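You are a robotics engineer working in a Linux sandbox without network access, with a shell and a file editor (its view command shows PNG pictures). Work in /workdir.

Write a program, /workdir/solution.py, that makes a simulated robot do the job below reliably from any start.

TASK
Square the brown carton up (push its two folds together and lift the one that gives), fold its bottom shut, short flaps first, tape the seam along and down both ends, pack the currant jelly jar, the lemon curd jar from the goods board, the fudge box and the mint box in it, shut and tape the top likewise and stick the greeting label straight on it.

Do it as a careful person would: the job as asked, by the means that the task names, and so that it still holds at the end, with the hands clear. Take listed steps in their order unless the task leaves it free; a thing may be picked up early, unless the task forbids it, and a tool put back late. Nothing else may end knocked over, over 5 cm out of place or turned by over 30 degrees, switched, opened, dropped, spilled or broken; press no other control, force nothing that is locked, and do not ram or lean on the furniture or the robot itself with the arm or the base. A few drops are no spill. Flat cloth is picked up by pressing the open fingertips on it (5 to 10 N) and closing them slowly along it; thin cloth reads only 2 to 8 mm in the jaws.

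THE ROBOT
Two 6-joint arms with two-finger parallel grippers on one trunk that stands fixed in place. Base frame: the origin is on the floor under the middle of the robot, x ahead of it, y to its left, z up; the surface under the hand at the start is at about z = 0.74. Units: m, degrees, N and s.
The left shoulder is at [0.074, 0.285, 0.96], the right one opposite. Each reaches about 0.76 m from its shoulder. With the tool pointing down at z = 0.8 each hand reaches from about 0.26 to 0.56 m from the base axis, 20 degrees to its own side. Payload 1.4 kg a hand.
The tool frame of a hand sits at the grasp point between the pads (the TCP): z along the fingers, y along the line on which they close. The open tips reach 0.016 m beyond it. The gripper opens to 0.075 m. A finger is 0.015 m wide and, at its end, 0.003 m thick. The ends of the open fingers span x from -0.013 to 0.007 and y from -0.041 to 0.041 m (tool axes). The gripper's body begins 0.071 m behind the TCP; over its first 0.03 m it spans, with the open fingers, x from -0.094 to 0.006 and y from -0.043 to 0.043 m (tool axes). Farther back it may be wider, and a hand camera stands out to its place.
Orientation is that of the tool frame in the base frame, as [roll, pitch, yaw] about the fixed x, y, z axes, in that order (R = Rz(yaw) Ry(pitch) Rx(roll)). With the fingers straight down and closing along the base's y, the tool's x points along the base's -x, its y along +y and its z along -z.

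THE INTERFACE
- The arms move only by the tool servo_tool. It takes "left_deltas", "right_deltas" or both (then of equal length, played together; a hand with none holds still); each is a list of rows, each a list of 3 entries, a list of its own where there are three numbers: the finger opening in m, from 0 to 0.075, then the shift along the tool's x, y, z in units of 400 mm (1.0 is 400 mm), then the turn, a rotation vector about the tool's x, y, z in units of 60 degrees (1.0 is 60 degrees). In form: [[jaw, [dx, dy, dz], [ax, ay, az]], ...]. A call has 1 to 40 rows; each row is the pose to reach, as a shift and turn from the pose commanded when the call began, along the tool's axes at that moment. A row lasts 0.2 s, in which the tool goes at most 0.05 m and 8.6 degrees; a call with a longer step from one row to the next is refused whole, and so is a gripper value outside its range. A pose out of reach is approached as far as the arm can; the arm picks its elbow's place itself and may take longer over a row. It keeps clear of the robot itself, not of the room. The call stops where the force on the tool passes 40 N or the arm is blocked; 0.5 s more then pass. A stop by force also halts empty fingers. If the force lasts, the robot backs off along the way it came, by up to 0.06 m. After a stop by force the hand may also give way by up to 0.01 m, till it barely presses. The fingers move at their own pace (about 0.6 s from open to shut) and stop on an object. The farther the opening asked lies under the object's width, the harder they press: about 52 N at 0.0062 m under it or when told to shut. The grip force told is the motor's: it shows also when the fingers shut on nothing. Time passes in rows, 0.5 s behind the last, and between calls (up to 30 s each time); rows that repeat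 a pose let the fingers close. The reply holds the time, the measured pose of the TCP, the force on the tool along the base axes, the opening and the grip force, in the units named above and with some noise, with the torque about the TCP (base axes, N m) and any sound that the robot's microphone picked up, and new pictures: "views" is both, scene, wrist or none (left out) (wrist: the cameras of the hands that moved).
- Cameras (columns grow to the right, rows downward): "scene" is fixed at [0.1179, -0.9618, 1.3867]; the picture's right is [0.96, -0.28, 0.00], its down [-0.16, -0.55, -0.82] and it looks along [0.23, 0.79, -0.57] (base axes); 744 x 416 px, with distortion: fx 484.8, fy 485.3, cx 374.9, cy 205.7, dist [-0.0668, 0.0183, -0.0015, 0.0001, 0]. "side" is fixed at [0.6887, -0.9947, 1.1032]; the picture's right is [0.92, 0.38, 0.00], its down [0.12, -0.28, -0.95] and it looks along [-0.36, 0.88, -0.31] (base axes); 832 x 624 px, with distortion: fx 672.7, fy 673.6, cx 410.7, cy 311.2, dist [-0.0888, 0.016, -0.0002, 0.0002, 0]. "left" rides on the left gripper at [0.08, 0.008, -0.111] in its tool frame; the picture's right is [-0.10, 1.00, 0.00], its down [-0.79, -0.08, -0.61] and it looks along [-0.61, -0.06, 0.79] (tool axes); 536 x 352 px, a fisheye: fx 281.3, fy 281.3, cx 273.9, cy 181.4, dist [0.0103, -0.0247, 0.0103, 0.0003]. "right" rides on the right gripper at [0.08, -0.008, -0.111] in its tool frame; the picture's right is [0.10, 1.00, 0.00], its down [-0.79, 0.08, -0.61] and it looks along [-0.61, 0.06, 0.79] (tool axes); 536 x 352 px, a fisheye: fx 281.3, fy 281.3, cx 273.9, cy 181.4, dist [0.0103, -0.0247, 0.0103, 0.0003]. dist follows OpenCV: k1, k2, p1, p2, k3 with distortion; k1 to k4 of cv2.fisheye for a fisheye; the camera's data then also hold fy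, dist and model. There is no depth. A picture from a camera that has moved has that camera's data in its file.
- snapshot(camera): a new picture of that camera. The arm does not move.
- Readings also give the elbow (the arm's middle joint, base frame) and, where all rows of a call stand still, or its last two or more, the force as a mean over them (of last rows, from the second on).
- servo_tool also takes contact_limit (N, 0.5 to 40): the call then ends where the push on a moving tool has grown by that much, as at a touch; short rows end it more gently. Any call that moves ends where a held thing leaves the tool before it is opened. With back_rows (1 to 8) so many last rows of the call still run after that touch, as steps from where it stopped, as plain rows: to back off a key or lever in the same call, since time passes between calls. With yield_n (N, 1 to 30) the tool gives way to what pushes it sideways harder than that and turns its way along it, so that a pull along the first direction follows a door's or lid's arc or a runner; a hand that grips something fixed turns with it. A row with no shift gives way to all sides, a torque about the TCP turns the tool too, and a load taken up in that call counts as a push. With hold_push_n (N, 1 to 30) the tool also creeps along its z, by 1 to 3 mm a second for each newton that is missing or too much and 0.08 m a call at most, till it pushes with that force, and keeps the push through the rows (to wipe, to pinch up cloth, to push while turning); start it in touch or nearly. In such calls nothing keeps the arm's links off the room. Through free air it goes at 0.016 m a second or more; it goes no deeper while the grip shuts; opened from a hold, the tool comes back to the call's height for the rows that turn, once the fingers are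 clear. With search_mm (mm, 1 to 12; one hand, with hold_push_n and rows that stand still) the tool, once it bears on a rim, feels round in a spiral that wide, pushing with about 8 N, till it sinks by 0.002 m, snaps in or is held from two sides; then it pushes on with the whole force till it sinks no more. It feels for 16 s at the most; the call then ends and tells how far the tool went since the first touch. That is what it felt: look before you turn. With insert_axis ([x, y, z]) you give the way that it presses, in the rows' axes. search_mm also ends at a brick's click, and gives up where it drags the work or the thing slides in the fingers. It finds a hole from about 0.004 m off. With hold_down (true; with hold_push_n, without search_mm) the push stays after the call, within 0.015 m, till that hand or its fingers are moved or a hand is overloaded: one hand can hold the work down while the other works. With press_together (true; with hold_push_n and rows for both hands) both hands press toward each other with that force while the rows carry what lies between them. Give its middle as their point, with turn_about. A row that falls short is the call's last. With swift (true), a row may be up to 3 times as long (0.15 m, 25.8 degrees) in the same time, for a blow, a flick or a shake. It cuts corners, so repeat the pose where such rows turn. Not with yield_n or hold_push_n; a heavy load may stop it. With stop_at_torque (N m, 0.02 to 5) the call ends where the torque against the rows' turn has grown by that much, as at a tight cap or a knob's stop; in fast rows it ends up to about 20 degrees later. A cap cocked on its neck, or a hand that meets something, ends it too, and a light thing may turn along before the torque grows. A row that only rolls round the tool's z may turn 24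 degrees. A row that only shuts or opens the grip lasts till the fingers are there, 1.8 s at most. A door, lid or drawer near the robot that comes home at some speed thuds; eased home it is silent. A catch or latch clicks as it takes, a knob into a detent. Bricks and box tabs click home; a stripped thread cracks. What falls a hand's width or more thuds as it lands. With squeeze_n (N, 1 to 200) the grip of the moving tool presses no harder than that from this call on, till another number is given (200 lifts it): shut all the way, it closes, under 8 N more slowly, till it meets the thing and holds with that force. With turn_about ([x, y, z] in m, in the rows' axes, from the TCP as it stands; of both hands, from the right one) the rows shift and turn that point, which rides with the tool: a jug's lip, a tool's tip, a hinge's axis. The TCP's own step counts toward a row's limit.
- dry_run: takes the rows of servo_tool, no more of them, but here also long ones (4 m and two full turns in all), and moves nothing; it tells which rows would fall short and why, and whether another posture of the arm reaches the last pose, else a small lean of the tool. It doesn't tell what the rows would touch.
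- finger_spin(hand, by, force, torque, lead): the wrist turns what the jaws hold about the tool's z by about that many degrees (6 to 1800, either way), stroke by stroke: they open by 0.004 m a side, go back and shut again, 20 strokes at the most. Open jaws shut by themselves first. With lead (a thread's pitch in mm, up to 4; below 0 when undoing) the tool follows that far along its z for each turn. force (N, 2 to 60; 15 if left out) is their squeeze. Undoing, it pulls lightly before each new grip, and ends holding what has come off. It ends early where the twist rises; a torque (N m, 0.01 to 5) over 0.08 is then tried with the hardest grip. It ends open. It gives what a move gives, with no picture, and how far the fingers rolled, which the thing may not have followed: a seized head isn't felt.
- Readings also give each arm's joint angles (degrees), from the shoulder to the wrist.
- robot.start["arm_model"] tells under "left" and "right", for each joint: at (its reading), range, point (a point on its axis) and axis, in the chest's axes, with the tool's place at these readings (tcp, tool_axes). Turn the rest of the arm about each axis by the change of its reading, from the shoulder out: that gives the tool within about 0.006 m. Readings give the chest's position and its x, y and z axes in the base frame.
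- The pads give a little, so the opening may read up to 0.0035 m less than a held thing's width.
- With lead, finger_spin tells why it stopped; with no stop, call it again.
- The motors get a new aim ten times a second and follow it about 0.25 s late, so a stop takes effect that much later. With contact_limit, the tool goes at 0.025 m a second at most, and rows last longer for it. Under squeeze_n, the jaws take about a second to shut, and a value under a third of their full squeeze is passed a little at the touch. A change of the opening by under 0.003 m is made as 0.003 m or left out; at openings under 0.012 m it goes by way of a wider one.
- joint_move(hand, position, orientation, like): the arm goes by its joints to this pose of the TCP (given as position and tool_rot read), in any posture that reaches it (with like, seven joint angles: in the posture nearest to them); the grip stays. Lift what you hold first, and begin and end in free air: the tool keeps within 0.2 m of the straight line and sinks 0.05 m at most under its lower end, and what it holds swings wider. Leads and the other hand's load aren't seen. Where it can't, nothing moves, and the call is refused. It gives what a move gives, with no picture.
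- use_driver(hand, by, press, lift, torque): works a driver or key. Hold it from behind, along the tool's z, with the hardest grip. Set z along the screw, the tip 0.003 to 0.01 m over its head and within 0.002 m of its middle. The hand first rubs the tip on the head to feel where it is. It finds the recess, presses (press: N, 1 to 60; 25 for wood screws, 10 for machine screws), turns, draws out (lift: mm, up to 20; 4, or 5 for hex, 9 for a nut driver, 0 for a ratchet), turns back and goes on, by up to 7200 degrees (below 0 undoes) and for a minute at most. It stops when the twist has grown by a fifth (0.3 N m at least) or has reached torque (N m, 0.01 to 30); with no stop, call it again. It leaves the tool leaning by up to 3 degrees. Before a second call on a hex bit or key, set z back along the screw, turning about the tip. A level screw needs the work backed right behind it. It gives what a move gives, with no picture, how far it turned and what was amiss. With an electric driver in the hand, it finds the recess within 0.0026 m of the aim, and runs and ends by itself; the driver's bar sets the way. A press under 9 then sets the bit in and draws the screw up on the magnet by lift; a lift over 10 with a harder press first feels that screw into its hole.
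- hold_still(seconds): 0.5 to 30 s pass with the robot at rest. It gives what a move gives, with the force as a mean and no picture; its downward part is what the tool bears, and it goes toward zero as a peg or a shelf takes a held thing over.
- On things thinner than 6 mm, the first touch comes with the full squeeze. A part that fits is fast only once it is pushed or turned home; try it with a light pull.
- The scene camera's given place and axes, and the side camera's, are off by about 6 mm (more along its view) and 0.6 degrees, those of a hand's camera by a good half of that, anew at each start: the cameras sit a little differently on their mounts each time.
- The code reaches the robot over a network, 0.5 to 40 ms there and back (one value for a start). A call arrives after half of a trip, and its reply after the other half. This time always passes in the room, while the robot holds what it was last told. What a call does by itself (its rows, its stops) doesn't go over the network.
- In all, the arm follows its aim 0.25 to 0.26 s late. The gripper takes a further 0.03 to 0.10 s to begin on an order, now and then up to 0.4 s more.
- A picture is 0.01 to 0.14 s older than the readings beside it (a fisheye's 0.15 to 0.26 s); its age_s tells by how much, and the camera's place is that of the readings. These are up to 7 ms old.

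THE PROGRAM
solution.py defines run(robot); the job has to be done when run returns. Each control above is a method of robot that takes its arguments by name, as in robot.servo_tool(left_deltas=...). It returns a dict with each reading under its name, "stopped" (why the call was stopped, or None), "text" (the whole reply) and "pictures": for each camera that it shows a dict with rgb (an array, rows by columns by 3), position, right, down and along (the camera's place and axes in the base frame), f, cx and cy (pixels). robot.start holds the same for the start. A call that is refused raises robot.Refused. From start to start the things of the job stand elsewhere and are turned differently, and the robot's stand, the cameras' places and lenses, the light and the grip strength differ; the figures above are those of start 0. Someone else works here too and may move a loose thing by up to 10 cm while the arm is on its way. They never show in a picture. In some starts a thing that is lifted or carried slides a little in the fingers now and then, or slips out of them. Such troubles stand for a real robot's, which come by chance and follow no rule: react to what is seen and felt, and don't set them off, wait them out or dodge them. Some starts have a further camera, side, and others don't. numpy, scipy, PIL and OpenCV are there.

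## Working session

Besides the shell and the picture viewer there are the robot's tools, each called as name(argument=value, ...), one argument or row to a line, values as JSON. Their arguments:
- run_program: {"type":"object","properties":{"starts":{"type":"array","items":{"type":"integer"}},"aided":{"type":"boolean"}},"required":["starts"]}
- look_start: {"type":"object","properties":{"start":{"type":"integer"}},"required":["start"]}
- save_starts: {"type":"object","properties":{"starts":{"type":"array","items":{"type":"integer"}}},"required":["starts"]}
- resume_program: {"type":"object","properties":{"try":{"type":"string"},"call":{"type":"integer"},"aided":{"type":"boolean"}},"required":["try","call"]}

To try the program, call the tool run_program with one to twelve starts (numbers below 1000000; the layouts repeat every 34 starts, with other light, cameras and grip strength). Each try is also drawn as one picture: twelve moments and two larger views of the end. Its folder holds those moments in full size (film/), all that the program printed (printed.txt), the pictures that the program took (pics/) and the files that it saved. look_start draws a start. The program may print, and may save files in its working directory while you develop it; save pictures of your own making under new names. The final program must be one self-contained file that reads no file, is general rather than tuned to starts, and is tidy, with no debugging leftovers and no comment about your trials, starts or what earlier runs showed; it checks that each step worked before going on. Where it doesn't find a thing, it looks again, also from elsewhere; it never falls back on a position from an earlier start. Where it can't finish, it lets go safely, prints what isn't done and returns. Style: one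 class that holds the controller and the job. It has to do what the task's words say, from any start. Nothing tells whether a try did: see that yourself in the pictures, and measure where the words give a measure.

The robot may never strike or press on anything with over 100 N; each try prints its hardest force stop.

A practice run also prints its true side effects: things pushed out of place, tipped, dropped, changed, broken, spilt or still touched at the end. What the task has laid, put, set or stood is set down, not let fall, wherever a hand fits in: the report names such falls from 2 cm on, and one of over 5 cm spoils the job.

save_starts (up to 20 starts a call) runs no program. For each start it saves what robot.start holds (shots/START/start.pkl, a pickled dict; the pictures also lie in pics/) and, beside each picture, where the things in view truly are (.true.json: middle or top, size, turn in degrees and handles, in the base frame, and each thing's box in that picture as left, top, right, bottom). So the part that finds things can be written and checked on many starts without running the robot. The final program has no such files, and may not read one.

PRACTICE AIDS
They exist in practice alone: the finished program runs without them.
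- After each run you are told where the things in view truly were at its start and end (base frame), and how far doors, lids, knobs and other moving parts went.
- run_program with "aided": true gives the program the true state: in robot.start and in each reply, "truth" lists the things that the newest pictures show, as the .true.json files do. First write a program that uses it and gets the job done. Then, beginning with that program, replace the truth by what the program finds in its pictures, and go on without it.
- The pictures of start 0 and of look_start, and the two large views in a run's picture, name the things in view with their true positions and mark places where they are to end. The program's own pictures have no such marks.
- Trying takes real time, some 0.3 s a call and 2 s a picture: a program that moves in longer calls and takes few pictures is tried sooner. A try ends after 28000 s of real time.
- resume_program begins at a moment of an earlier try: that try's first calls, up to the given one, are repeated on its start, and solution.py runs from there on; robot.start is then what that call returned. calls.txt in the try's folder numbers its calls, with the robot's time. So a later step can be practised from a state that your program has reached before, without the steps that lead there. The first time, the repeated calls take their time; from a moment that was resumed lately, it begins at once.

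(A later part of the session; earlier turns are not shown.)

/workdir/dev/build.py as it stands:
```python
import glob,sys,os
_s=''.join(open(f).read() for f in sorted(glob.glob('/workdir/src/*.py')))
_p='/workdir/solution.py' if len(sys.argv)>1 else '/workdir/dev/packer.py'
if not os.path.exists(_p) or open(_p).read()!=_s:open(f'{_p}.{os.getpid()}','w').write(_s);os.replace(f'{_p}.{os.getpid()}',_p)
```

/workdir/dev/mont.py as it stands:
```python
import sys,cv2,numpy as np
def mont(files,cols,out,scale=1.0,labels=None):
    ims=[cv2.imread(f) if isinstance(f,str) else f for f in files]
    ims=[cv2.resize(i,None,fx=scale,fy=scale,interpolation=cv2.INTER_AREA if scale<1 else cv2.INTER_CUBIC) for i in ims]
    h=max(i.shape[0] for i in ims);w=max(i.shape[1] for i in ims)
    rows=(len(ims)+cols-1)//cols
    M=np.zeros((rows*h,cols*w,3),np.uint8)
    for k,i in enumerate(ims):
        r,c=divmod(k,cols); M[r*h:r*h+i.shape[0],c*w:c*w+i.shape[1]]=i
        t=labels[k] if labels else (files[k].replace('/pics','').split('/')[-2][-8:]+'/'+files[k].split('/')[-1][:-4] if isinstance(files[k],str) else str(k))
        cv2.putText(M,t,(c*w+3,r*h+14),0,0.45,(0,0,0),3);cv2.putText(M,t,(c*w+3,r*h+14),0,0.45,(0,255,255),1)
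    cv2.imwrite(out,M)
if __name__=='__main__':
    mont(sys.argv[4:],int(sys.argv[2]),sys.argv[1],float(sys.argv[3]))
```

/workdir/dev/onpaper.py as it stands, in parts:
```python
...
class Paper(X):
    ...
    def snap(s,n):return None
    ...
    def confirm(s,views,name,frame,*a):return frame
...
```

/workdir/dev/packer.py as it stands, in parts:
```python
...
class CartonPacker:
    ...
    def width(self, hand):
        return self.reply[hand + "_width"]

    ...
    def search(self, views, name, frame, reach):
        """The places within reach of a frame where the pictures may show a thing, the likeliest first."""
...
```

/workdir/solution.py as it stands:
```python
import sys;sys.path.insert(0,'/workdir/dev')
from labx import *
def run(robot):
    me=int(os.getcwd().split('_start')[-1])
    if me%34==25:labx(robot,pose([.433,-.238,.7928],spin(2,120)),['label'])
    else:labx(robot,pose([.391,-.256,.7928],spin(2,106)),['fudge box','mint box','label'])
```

```bash
cd /workdir; cat > /tmp/e.py <<'EOF'
import sys;sys.path.insert(0,'/workdir/dev'); from sub import sub
sub('82_','''speed=0.05, hold=2)
            if self.confirm([self.snap("left")], "label", frame) is None:
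''','''speed=0.05)
            if self.width("left") > 0:
''','''draw it off its feeder; while it stays there, reach deeper."""''','''draw it off its feeder; if the jaws come away empty, reach deeper."""''')
EOF
python3 /tmp/e.py; python3 dev/build.py; awk 'length>120' src/*.py; cat dev/onpaper.py | head -50; export OMP_NUM_THREADS=1; (timeout 100 python3 dev/onpaper.py 30 32 > /tmp/a.txt 2>&1 & timeout 100 python3 dev/onpaper.py 33 26 > /tmp/b.txt 2>&1; wait); cat /tmp/a.txt /tmp/b.txt | cut -c1-600; python3 dev/build.py final; python3 -c "import solution"; cp solution.py tmp/final_100.py; cp -r src tmp/src_100
```

```text
import sys;sys.path.insert(0,'/workdir/dev')
from paper import *
import traceback
class Paper(X):
    def __getattribute__(s,k):
        v=object.__getattribute__(s,k)
        if k.startswith('plan_') :
            def f(*a,**kw):
                p=v(*a,**kw)
                if sys._getframe(1).f_code.co_name not in('squaring_place','plan_packing','shove','<listcomp>') and not s.quiet:k=='plan_pinch' or s.out.append(f"{k[5:9]}{getattr(p,'hand',' ')[0].strip().upper()}{p.worth*1e3:.0f}")
                return p
            return f
        return v
    quiet=False
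    def look_around(s):pass
    def inspect(s,expected,*a,**k):s.note('carton',expected);s.rest(*HANDS);return expected
    def size_up(s,views,frame,*a,**k):return frame,1
    def locate(s,name,*a):return s.at[name]
    def snap(s,n):return None
    def lookout(s,*a,**k):return None
    def route(s,*a,**k):
        t=time.process_time()
        try:return super().route(*a,**k)
        finally:
            t=time.process_time()-t;f=sys._getframe(2)
            if t>3:s.out.append(f'(route {t:.0f}s {f.f_code.co_name}:{f.f_lineno})');pickle.dump(({x:y for x,y in s.__dict__.items() if x!='robot'},a,k),open(f'/workdir/tmp/route{f.f_lineno}.pkl','wb'))
    def confirm(s,views,name,frame,*a):return frame
    def grip(s,hand,jaw,*a,**k):
        super().grip(hand,jaw,*a,**k);f=sys._getframe(1).f_code.co_name;return sys._getframe(1).f_locals['width'] if f=='grasp' else .003
    def roll(s,*a,**k):super().roll(*a,**k);return ['rip']*3
    def mark_gun(s):pass
    def gauge_gun(s):s.bearing['right']=place(s.load['right'].frame,s.roller)
    def line(s,left=None,right=None,**k):
        for h,p in zip(HANDS,(left,right)):
            if p is not None:
                m=s.solve(h,np.reshape(p,(-1,4,4)))[1].min()
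                if m<1.5:f=sys._getframe(1);f=f.f_back if f.f_code.co_name in('roll','leave') and f.f_back.f_code.co_name!='roll' else f.f_back.f_back if f.f_code.co_name=='roll' else f;s.out.append(f'<{h[0]}{m:.0f}@{f.f_lineno}>')
        return super().line(left,right,**k)
    def stamp(s,*a):super().stamp(*a);s.sounds.append('rip');return True
    def miss(s,h):return 0*UP
    def pinch(s,p):s.out.append(f'P{p.worth*1e3:.0f}@{heading(p.alongs[0]):.0f}>{heading(p.alongs[-1]):.0f}');super().pinch(p)
    fake=.003
    def drag(s,t):s.out.append('drag');super().drag(t)
def go(n):
    b=Paper(Dry(n));layout(b,n);b.out=[];t=time.time()
    try:
        for name,step in b.steps():step();b.out.append('|')
    except Exception as e:b.out.append(f"FAILED {e!r} {[f'{f.name}:{f.lineno}' for f in traceback.extract_tb(e.__traceback__)[1:]]}")
    print(n,b.at['carton'][:2,3].round(2),*b.out,f"{b.reply['time']:.0f}s/{time.time()-t:.0f}s",flush=True)
import faulthandler
30 [ 0.44 -0.2 ] | squa8 | carrR10 | creaR9 creaR6 hold8 long12 long12 | gunR12 gunR12 shut10 stea12 stea12 | P6@138>120 P10@120>120 P8@120>120 P4@120>131 | packL8 packR8 slot4 | packL8 packR8 slot4 | packL8 packR8 slot5 | packL8 packR8 slot4 | creaR12 creaR0 hold8 long5 long6 | gunR12 gunR12 shut10 stea12 stea11 | labeL6 labeL6 labeL6 FAILED RuntimeError('the label does not come off its feeder') ['stick_label:2451', 'peel_label:2416'] 1121s/65s
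33 [ 0.44 -0.2 ] | squa2 (route 11s rest:698) | carrR4 | creaR9 creaR6 hold8 long12 long12 | gunR12 gunR12 shut10 stea12 stea12 | P4@135>119 P10@119>119 P10@119>119 P8@119>131 | packR8 slot4 | packR8 slot4 | packL8 packR8 slot5 | packL8 packR8 slot4 | creaR12 creaR0 hold8 long5 long6 | gunR12 gunR12 shut10 stea12 stea11 | labeL6 labeL6 labeL6 FAILED RuntimeError('the label does not come off its feeder') ['stick_label:2451', 'peel_label:2416'] 1097s/68s
```

run_program(
  starts=[98,100,101,128],
)

```text
start 98: the program ran to its end; ended at 1714 s after 769 calls; force stops 0; side effects: none; picture: runs/100_start98/film.png
truly, at the start (base frame, m): brown carton middle [0.492, -0.063, 0.742], turned -94.0 degrees; currant jelly jar middle [0.47, 0.288, 0.784], turned -112.0 degrees; brown carton inside top [0.447, -0.059, 0.818], turned -94.0 degrees; lemon curd jar middle [0.437, 0.205, 0.784], turned -112.0 degrees; fudge box middle [0.382, 0.324, 0.769], turned -112.0 degrees; mint box middle [0.349, 0.24, 0.769], turned -112.0 degrees; greeting label middle [0.633, 0.218, 0.815], turned -93.0 degrees; goods board middle [0.41, 0.264, 0.744], turned -112.0 degrees; brown carton left bottom flap middle [0.409, -0.026, 0.748], turned to 0.0 degrees (shut 90.0, open 0.0); brown carton front bottom flap middle [0.403, -0.056, 0.742], turned to 0.0 degrees (shut 90.0, open 0.0); brown carton back bottom flap middle [0.391, -0.205, 0.751], turned to 0.0 degrees (shut 90.0, open 0.0); brown carton left wall middle [0.494, -0.033, 0.748], turned to 2.0 degrees (shut 90.0, open 0.0); brown carton right bottom flap middle [0.393, -0.235, 0.744], turned to -0.0 degrees (shut 90.0, open 0.0); brown carton back wall middle [0.48, -0.212, 0.751], turned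 to 178.0 degrees (shut 90.0, open 0.0); brown carton left top flap middle [0.579, -0.039, 0.748], turned to 0.0 degrees (shut 90.0, open 0.0); brown carton front top flap middle [0.58, -0.07, 0.742], turned to 0.0 degrees (shut 90.0, open 0.0)
truly, at the end (base frame, m): brown carton middle [0.385, -0.253, 0.792], turned 132.0 degrees; currant jelly jar middle [0.48, -0.258, 0.783], turned 175.0 degrees; brown carton inside top [0.442, -0.202, 0.748], turned 132.0 degrees; lemon curd jar middle [0.414, -0.231, 0.779], turned 111.0 degrees; fudge box middle [0.427, -0.122, 0.768], turned -138.0 degrees; mint box middle [0.381, -0.172, 0.768], turned 41.0 degrees; greeting label middle [0.42, -0.225, 0.845], turned -138.0 degrees; red tape gun middle [0.521, -0.465, 0.769], turned 11.0 degrees; goods board middle [0.41, 0.264, 0.744], turned -112.0 degrees; brown carton front top flap middle [0.414, -0.227, 0.843], turned to 90.0 degrees (shut 90.0, open 0.0); brown carton left top flap middle [0.487, -0.252, 0.839], turned to 89.7 degrees (shut 90.0, open 0.0); brown carton left wall middle [0.513, -0.28, 0.792], turned to 89.3 degrees (shut 90.0, open 0.0); brown carton front bottom flap middle [0.414, -0.227, 0.742], turned to 90.0 degrees (shut 90.0, open 0.0); brown carton left bottom flap middle [0.487, -0.252, 0.745], turned to 89.7 degrees (shut 90.0, open 0.0); brown carton back top flap middle [0.47, -0.174, 0.843], turned to 90.0 degrees (shut 90.0, open 0.0); brown carton right bottom flap middle [0.396, -0.149, 0.745], turned to 89.7 degrees (shut 90.0, open 0.0)
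truly, parts that move: brown carton left bottom flap turns from 90 (shut) to 0 (open) degrees: 0 at the start, -4.8 to 130.6 on the way, 89.7 at the end; brown carton front bottom flap turns from 90 (shut) to 0 (open) degrees: 0 at the start, -0.3 to 90.3 on the way, 90 at the end; brown carton back bottom flap turns from 90 (shut) to 0 (open) degrees: 0 at the start, -1.1 to 90.3 on the way, 90 at the end; brown carton left wall turns from 90 (shut) to 0 (open) degrees: 2 at the start, 2 to 133.2 on the way, 89.3 at the end; brown carton right bottom flap turns from 90 (shut) to 0 (open) degrees: -0 at the start, -1.5 to 133.5 on the way, 89.7 at the end; brown carton back wall turns from 90 (shut) to 0 (open) degrees: 178 at the start, 46.8 to 178 on the way, 90.7 at the end; brown carton left top flap turns from 90 (shut) to 0 (open) degrees: 0 at the start, 0 to 105.9 on the way, 89.7 at the end; brown carton front top flap turns from 90 (shut) to 0 (open) degrees: 0 at the start, 0 to 90.3 on the way, 90 at the end
Trouble in packing the mint box: the mint box has slipped out of the right hand.
Trouble in taping its top: the tape on the top is not whole.
The carton is packed, taped and labelled.

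start 100: the program ran to its end; ended at 1566 s after 701 calls; force stops 0; side effects: none; picture: runs/100_start100/film.png
truly, at the start (base frame, m): brown carton middle [0.463, -0.048, 0.742], turned -110.0 degrees; currant jelly jar middle [0.477, 0.274, 0.784], turned 3.0 degrees; brown carton inside top [0.421, -0.033, 0.818], turned -110.0 degrees; lemon curd jar middle [0.567, 0.279, 0.784], turned 3.0 degrees; fudge box middle [0.482, 0.179, 0.769], turned 3.0 degrees; mint box middle [0.572, 0.184, 0.769], turned 3.0 degrees; greeting label middle [0.689, 0.215, 0.815], turned -82.0 degrees; brown carton front bottom flap middle [0.379, -0.018, 0.742], turned to 0.0 degrees (shut 90.0, open 0.0); brown carton left bottom flap middle [0.393, 0.009, 0.748], turned to 0.0 degrees (shut 90.0, open 0.0); brown carton back bottom flap middle [0.328, -0.158, 0.751], turned to 0.0 degrees (shut 90.0, open 0.0); brown carton right bottom flap middle [0.321, -0.188, 0.744], turned to -0.0 degrees (shut 90.0, open 0.0); brown carton left wall middle [0.473, -0.02, 0.748], turned to 2.0 degrees (shut 90.0, open 0.0); brown carton back wall middle [0.411, -0.189, 0.751], turned to 178.0 degrees (shut 90.0, open 0.0); brown carton right wall middle [0.401, -0.217, 0.744], turned to 2.0 degrees (shut 90.0, open 0.0); brown carton left top flap middle [0.553, -0.049, 0.748], turned to 0.0 degrees (shut 90.0, open 0.0); brown carton front top flap middle [0.546, -0.079, 0.742], turned to 0.0 degrees (shut 90.0, open 0.0)
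truly, at the end (base frame, m): brown carton middle [0.381, -0.247, 0.792], turned 131.0 degrees; currant jelly jar middle [0.482, -0.252, 0.783], turned 38.0 degrees; brown carton inside top [0.439, -0.197, 0.748], turned 131.0 degrees; lemon curd jar middle [0.412, -0.228, 0.781], turned 153.0 degrees; fudge box middle [0.428, -0.121, 0.768], turned 41.0 degrees; mint box middle [0.379, -0.169, 0.768], turned -138.0 degrees; greeting label middle [0.417, -0.221, 0.845], turned -139.0 degrees; brown carton front top flap middle [0.41, -0.222, 0.843], turned to 90.1 degrees (shut 90.0, open 0.0); brown carton left top flap middle [0.483, -0.248, 0.839], turned to 89.8 degrees (shut 90.0, open 0.0); brown carton left wall middle [0.508, -0.277, 0.792], turned to 89.2 degrees (shut 90.0, open 0.0); red tape gun middle [0.573, -0.442, 0.769], turned -1.0 degrees; brown carton front bottom flap middle [0.41, -0.222, 0.742], turned to 90.0 degrees (shut 90.0, open 0.0); brown carton left bottom flap middle [0.483, -0.248, 0.745], turned to 89.7 degrees (shut 90.0, open 0.0); goods board middle [0.524, 0.23, 0.744], turned 3.0 degrees; brown carton back top flap middle [0.467, -0.17, 0.843], turned to 90.0 degrees (shut 90.0, open 0.0); brown carton right top flap middle [0.394, -0.144, 0.839], turned to 89.8 degrees (shut 90.0, open 0.0)
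truly, parts that move: brown carton front bottom flap turns from 90 (shut) to 0 (open) degrees: 0 at the start, -0.1 to 90.3 on the way, 90 at the end; brown carton left bottom flap turns from 90 (shut) to 0 (open) degrees: 0 at the start, -4.9 to 130 on the way, 89.7 at the end; brown carton back bottom flap turns from 90 (shut) to 0 (open) degrees: 0 at the start, -0.9 to 90.3 on the way, 90 at the end; brown carton right bottom flap turns from 90 (shut) to 0 (open) degrees: -0 at the start, -1.6 to 131.7 on the way, 89.7 at the end; brown carton left wall turns from 90 (shut) to 0 (open) degrees: 2 at the start, 2 to 132.7 on the way, 89.2 at the end; brown carton back wall turns from 90 (shut) to 0 (open) degrees: 178 at the start, 47.3 to 178 on the way, 90.8 at the end; brown carton right wall turns from 90 (shut) to 0 (open) degrees: 2 at the start, 2 to 132.7 on the way, 89.2 at the end; brown carton left top flap turns from 90 (shut) to 0 (open) degrees: 0 at the start, 0 to 106.4 on the way, 89.8 at the end
The carton is packed, taped and labelled.

start 101: the program ran to its end; ended at 1695 s after 744 calls; force stops 0; side effects: none; picture: runs/100_start101/film.png
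truly, at the start (base frame, m): brown carton middle [0.453, -0.216, 0.742], turned -78.0 degrees; currant jelly jar middle [0.416, 0.057, 0.784], turned 136.0 degrees; brown carton inside top [0.41, -0.225, 0.818], turned -78.0 degrees; lemon curd jar middle [0.351, 0.119, 0.784], turned 136.0 degrees; fudge box middle [0.482, 0.126, 0.769], turned 136.0 degrees; mint box middle [0.416, 0.188, 0.769], turned 136.0 degrees; greeting label middle [0.637, 0.06, 0.815], turned -89.0 degrees; brown carton left bottom flap middle [0.364, -0.205, 0.748], turned to 0.0 degrees (shut 90.0, open 0.0); brown carton front bottom flap middle [0.366, -0.235, 0.742], turned to 0.0 degrees (shut 90.0, open 0.0); brown carton left wall middle [0.447, -0.186, 0.748], turned to 2.0 degrees (shut 90.0, open 0.0); brown carton left top flap middle [0.53, -0.168, 0.748], turned to 0.0 degrees (shut 90.0, open 0.0); brown carton back bottom flap middle [0.399, -0.381, 0.751], turned to 0.0 degrees (shut 90.0, open 0.0); brown carton front top flap middle [0.54, -0.197, 0.742], turned to 0.0 degrees (shut 90.0, open 0.0); brown carton back wall middle [0.485, -0.362, 0.751], turned to 178.0 degrees (shut 90.0, open 0.0); brown carton right bottom flap middle [0.409, -0.41, 0.744], turned to -0.0 degrees (shut 90.0, open 0.0); goods board middle [0.416, 0.122, 0.744], turned 136.0 degrees
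truly, at the end (base frame, m): brown carton middle [0.518, -0.154, 0.792], turned -47.0 degrees; currant jelly jar middle [0.506, -0.264, 0.783], turned -25.0 degrees; brown carton inside top [0.462, -0.206, 0.748], turned -47.0 degrees; lemon curd jar middle [0.436, -0.241, 0.781], turned -105.0 degrees; fudge box middle [0.448, -0.132, 0.768], turned 40.0 degrees; mint box middle [0.403, -0.181, 0.768], turned 43.0 degrees; greeting label middle [0.443, -0.232, 0.845], turned -137.0 degrees; brown carton back wall middle [0.407, -0.26, 0.792], turned to 90.7 degrees (shut 90.0, open 0.0); brown carton back top flap middle [0.435, -0.234, 0.843], turned to 90.1 degrees (shut 90.0, open 0.0); brown carton right top flap middle [0.509, -0.258, 0.839], turned to 89.8 degrees (shut 90.0, open 0.0); brown carton right wall middle [0.535, -0.285, 0.792], turned to 89.3 degrees (shut 90.0, open 0.0); brown carton back bottom flap middle [0.435, -0.234, 0.742], turned to 90.0 degrees (shut 90.0, open 0.0); brown carton left top flap middle [0.416, -0.157, 0.839], turned to 89.8 degrees (shut 90.0, open 0.0); brown carton front top flap middle [0.49, -0.18, 0.843], turned to 90.1 degrees (shut 90.0, open 0.0); brown carton right bottom flap middle [0.509, -0.258, 0.745], turned to 89.7 degrees (shut 90.0, open 0.0); red tape gun middle [0.6, -0.587, 0.769], turned 1.0 degrees
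truly, parts that move: brown carton left bottom flap turns from 90 (shut) to 0 (open) degrees: 0 at the start, -5.6 to 134.9 on the way, 89.7 at the end; brown carton front bottom flap turns from 90 (shut) to 0 (open) degrees: 0 at the start, -0.9 to 90.3 on the way, 90 at the end; brown carton left wall turns from 90 (shut) to 0 (open) degrees: 2 at the start, 2 to 135 on the way, 89.3 at the end; brown carton left top flap turns from 90 (shut) to 0 (open) degrees: 0 at the start, -2.1 to 130 on the way, 89.8 at the end; brown carton back bottom flap turns from 90 (shut) to 0 (open) degrees: 0 at the start, -0.7 to 90.3 on the way, 90 at the end; brown carton front top flap turns from 90 (shut) to 0 (open) degrees: 0 at the start, -1 to 90.3 on the way, 90.1 at the end; brown carton back wall turns from 90 (shut) to 0 (open) degrees: 178 at the start, 45 to 178 on the way, 90.7 at the end; brown carton right bottom flap turns from 90 (shut) to 0 (open) degrees: -0 at the start, -0.2 to 134.6 on the way, 89.7 at the end
Trouble in taping its top: the carton gives way under the roller.
The carton is packed, taped and labelled.

start 128: the program ran to its end; ended at 1564 s after 683 calls; force stops 0; side effects: none; picture: runs/100_start128/film.png
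truly, at the start (base frame, m): brown carton middle [0.372, -0.094, 0.742], turned -62.0 degrees; currant jelly jar middle [0.308, 0.153, 0.784], turned -175.0 degrees; brown carton inside top [0.332, -0.114, 0.818], turned -62.0 degrees; lemon curd jar middle [0.219, 0.144, 0.784], turned -175.0 degrees; fudge box middle [0.299, 0.247, 0.769], turned -175.0 degrees; mint box middle [0.21, 0.238, 0.769], turned -175.0 degrees; greeting label middle [0.513, 0.164, 0.815], turned -94.0 degrees; brown carton left bottom flap middle [0.283, -0.107, 0.748], turned to 0.0 degrees (shut 90.0, open 0.0); brown carton front bottom flap middle [0.293, -0.135, 0.742], turned to 0.0 degrees (shut 90.0, open 0.0); brown carton left wall middle [0.358, -0.067, 0.748], turned to 2.0 degrees (shut 90.0, open 0.0); brown carton left top flap middle [0.433, -0.028, 0.748], turned to 0.0 degrees (shut 90.0, open 0.0); goods board middle [0.259, 0.195, 0.744], turned -175.0 degrees; brown carton front top flap middle [0.451, -0.053, 0.742], turned to 0.0 degrees (shut 90.0, open 0.0); brown carton back bottom flap middle [0.363, -0.268, 0.751], turned to 0.0 degrees (shut 90.0, open 0.0); brown carton back wall middle [0.441, -0.227, 0.751], turned to 178.0 degrees (shut 90.0, open 0.0); brown carton right bottom flap middle [0.38, -0.293, 0.744], turned to -0.0 degrees (shut 90.0, open 0.0)
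truly, at the end (base frame, m): brown carton middle [0.33, -0.303, 0.792], turned 126.0 degrees; currant jelly jar middle [0.432, -0.316, 0.783], turned 142.0 degrees; brown carton inside top [0.392, -0.257, 0.748], turned 126.0 degrees; lemon curd jar middle [0.36, -0.286, 0.781], turned -119.0 degrees; fudge box middle [0.386, -0.175, 0.768], turned 35.0 degrees; mint box middle [0.337, -0.222, 0.768], turned 36.0 degrees; greeting label middle [0.364, -0.277, 0.845], turned -144.0 degrees; red tape gun middle [0.391, -0.489, 0.769], turned -16.0 degrees; brown carton left top flap middle [0.433, -0.312, 0.839], turned to 89.8 degrees (shut 90.0, open 0.0); brown carton front top flap middle [0.361, -0.28, 0.843], turned to 90.1 degrees (shut 90.0, open 0.0); brown carton left wall middle [0.455, -0.343, 0.792], turned to 89.8 degrees (shut 90.0, open 0.0); brown carton back top flap middle [0.423, -0.234, 0.843], turned to 90.0 degrees (shut 90.0, open 0.0); brown carton left bottom flap middle [0.433, -0.312, 0.745], turned to 89.7 degrees (shut 90.0, open 0.0); brown carton front bottom flap middle [0.361, -0.28, 0.742], turned to 90.0 degrees (shut 90.0, open 0.0); brown carton right top flap middle [0.352, -0.202, 0.839], turned to 89.8 degrees (shut 90.0, open 0.0); brown carton back wall middle [0.454, -0.211, 0.792], turned to 90.2 degrees (shut 90.0, open 0.0)
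truly, parts that move: brown carton left bottom flap turns from 90 (shut) to 0 (open) degrees: 0 at the start, -4.8 to 131.9 on the way, 89.7 at the end; brown carton front bottom flap turns from 90 (shut) to 0 (open) degrees: 0 at the start, -0.6 to 90.3 on the way, 90 at the end; brown carton left wall turns from 90 (shut) to 0 (open) degrees: 2 at the start, 2 to 134.6 on the way, 89.8 at the end; brown carton left top flap turns from 90 (shut) to 0 (open) degrees: 0 at the start, 0 to 106.7 on the way, 89.8 at the end; brown carton front top flap turns from 90 (shut) to 0 (open) degrees: 0 at the start, 0 to 90.3 on the way, 90.1 at the end; brown carton back bottom flap turns from 90 (shut) to 0 (open) degrees: 0 at the start, -1.6 to 90.2 on the way, 90 at the end; brown carton back wall turns from 90 (shut) to 0 (open) degrees: 178 at the start, 45.4 to 178 on the way, 90.2 at the end; brown carton right bottom flap turns from 90 (shut) to 0 (open) degrees: -0 at the start, -1.9 to 130.4 on the way, 89.7 at the end
The carton is packed, taped and labelled.
```

```bash
cd /workdir
f=""; for r in 098_start96 098_start97 100_start98 100_start100 100_start101 100_start128; do f="$f $(ls runs/$r/pics/*_right.png | tail -4 | head -1)"; done; python3 dev/mont.py tmp/o.png 3 1 $f
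f=""; for r in 098_start96 098_start97 100_start98 100_start100 100_start101 100_start128; do f="$f $(ls runs/$r/film/11_*)"; done; python3 dev/mont.py tmp/o2.png 3 0.9 $f
python3 - <<'EOF'
import ast,re
s=open('/workdir/solution.py').read();t=ast.parse(s)
names=[n.name for n in ast.walk(t) if isinstance(n,ast.FunctionDef)]+[x.id for n in t.body if isinstance(n,ast.Assign) for tt in n.targets for x in ast.walk(tt) if isinstance(x,ast.Name)]+[(a.asname or a.name) for n in t.body if isinstance(n,(ast.Import,ast.ImportFrom)) for a in n.names]
print('unused',[n for n in set(names) if len(re.findall(r'\b'+n+r'\b',s))<2])
for f in ast.walk(t):
    if isinstance(f,ast.FunctionDef):
        st={x.id for x in ast.walk(f) if isinstance(x,ast.Name) and isinstance(x.ctx,ast.Store)}|{a.arg for a in f.args.args};ld={x.id for x in ast.walk(f) if isinstance(x,ast.Name) and isinstance(x.ctx,ast.Load)}
        u=st-ld-{'_','self','attempt'}
        if u:print(f.name,u)
print([l.strip() for l in s.split('\n') if re.search(r'print\(|open\(|pickle|truth|trial|debug',l)])
EOF
```

```text
unused ['__init__']
size_up {'fit'}
square {'stroke'}
plan_carry {'slant'}
seam {'end'}
plan_long {'along'}
['print(f"Trouble in {name}: {trouble}.")', 'print("Not done: " + "; ".join(name for name, _ in steps) + ".")', 'print("The carton is packed, taped and labelled.")']
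```

View /workdir/tmp/o.png

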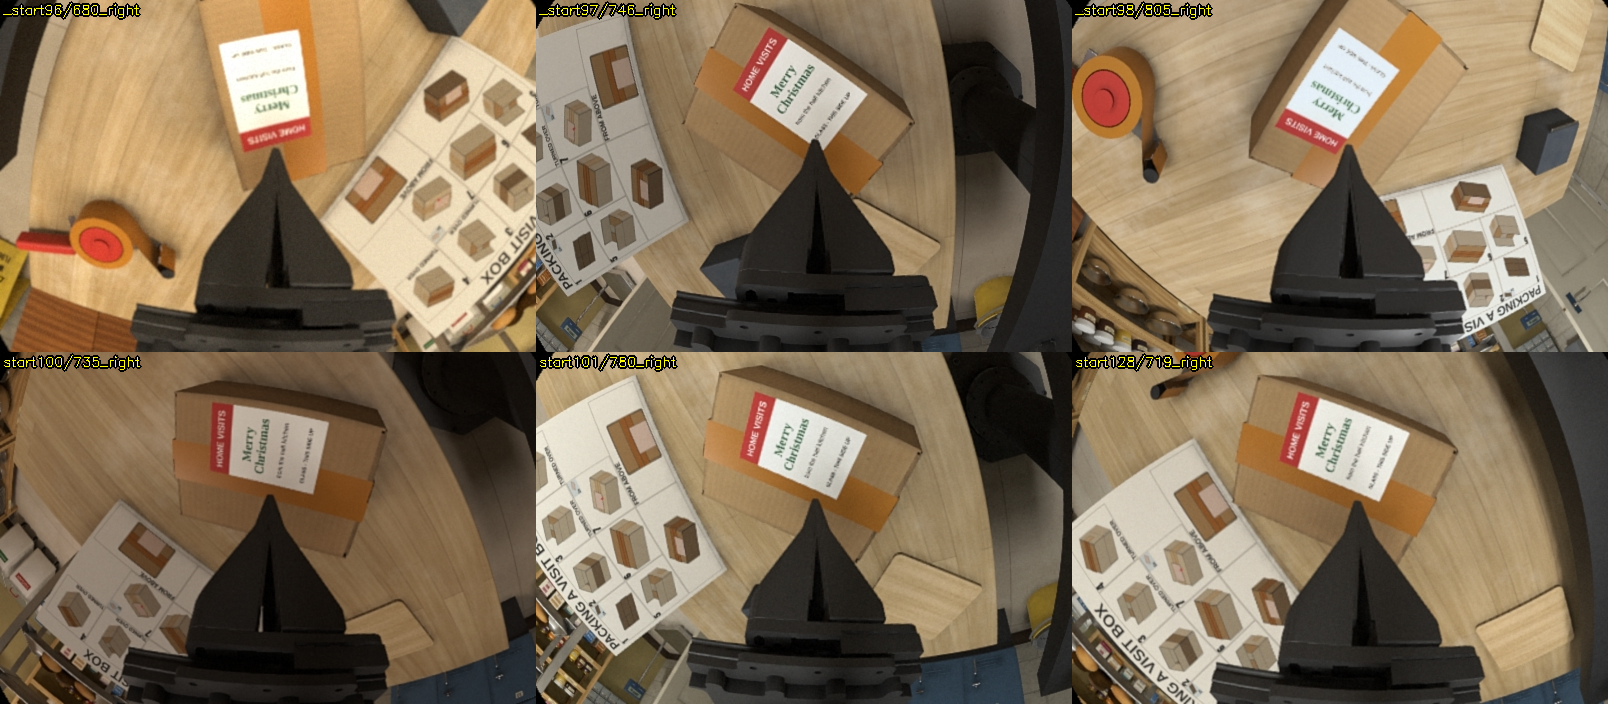

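View /workdir/tmp/o2.png

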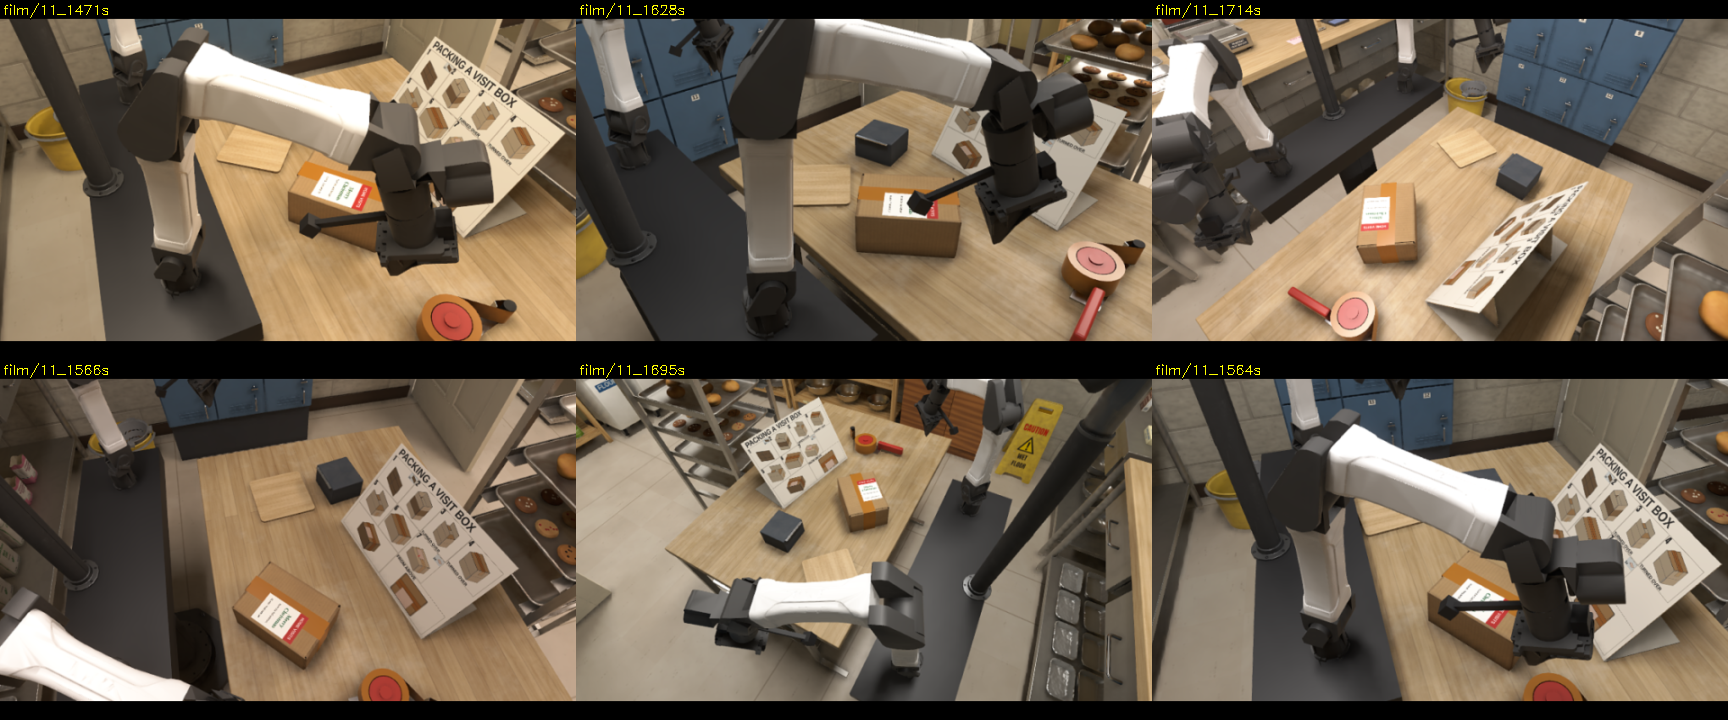

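```bash
cd /workdir; cmp solution.py tmp/final_100.py && echo same; wc -l solution.py
```

```text
same
2553 solution.py
```

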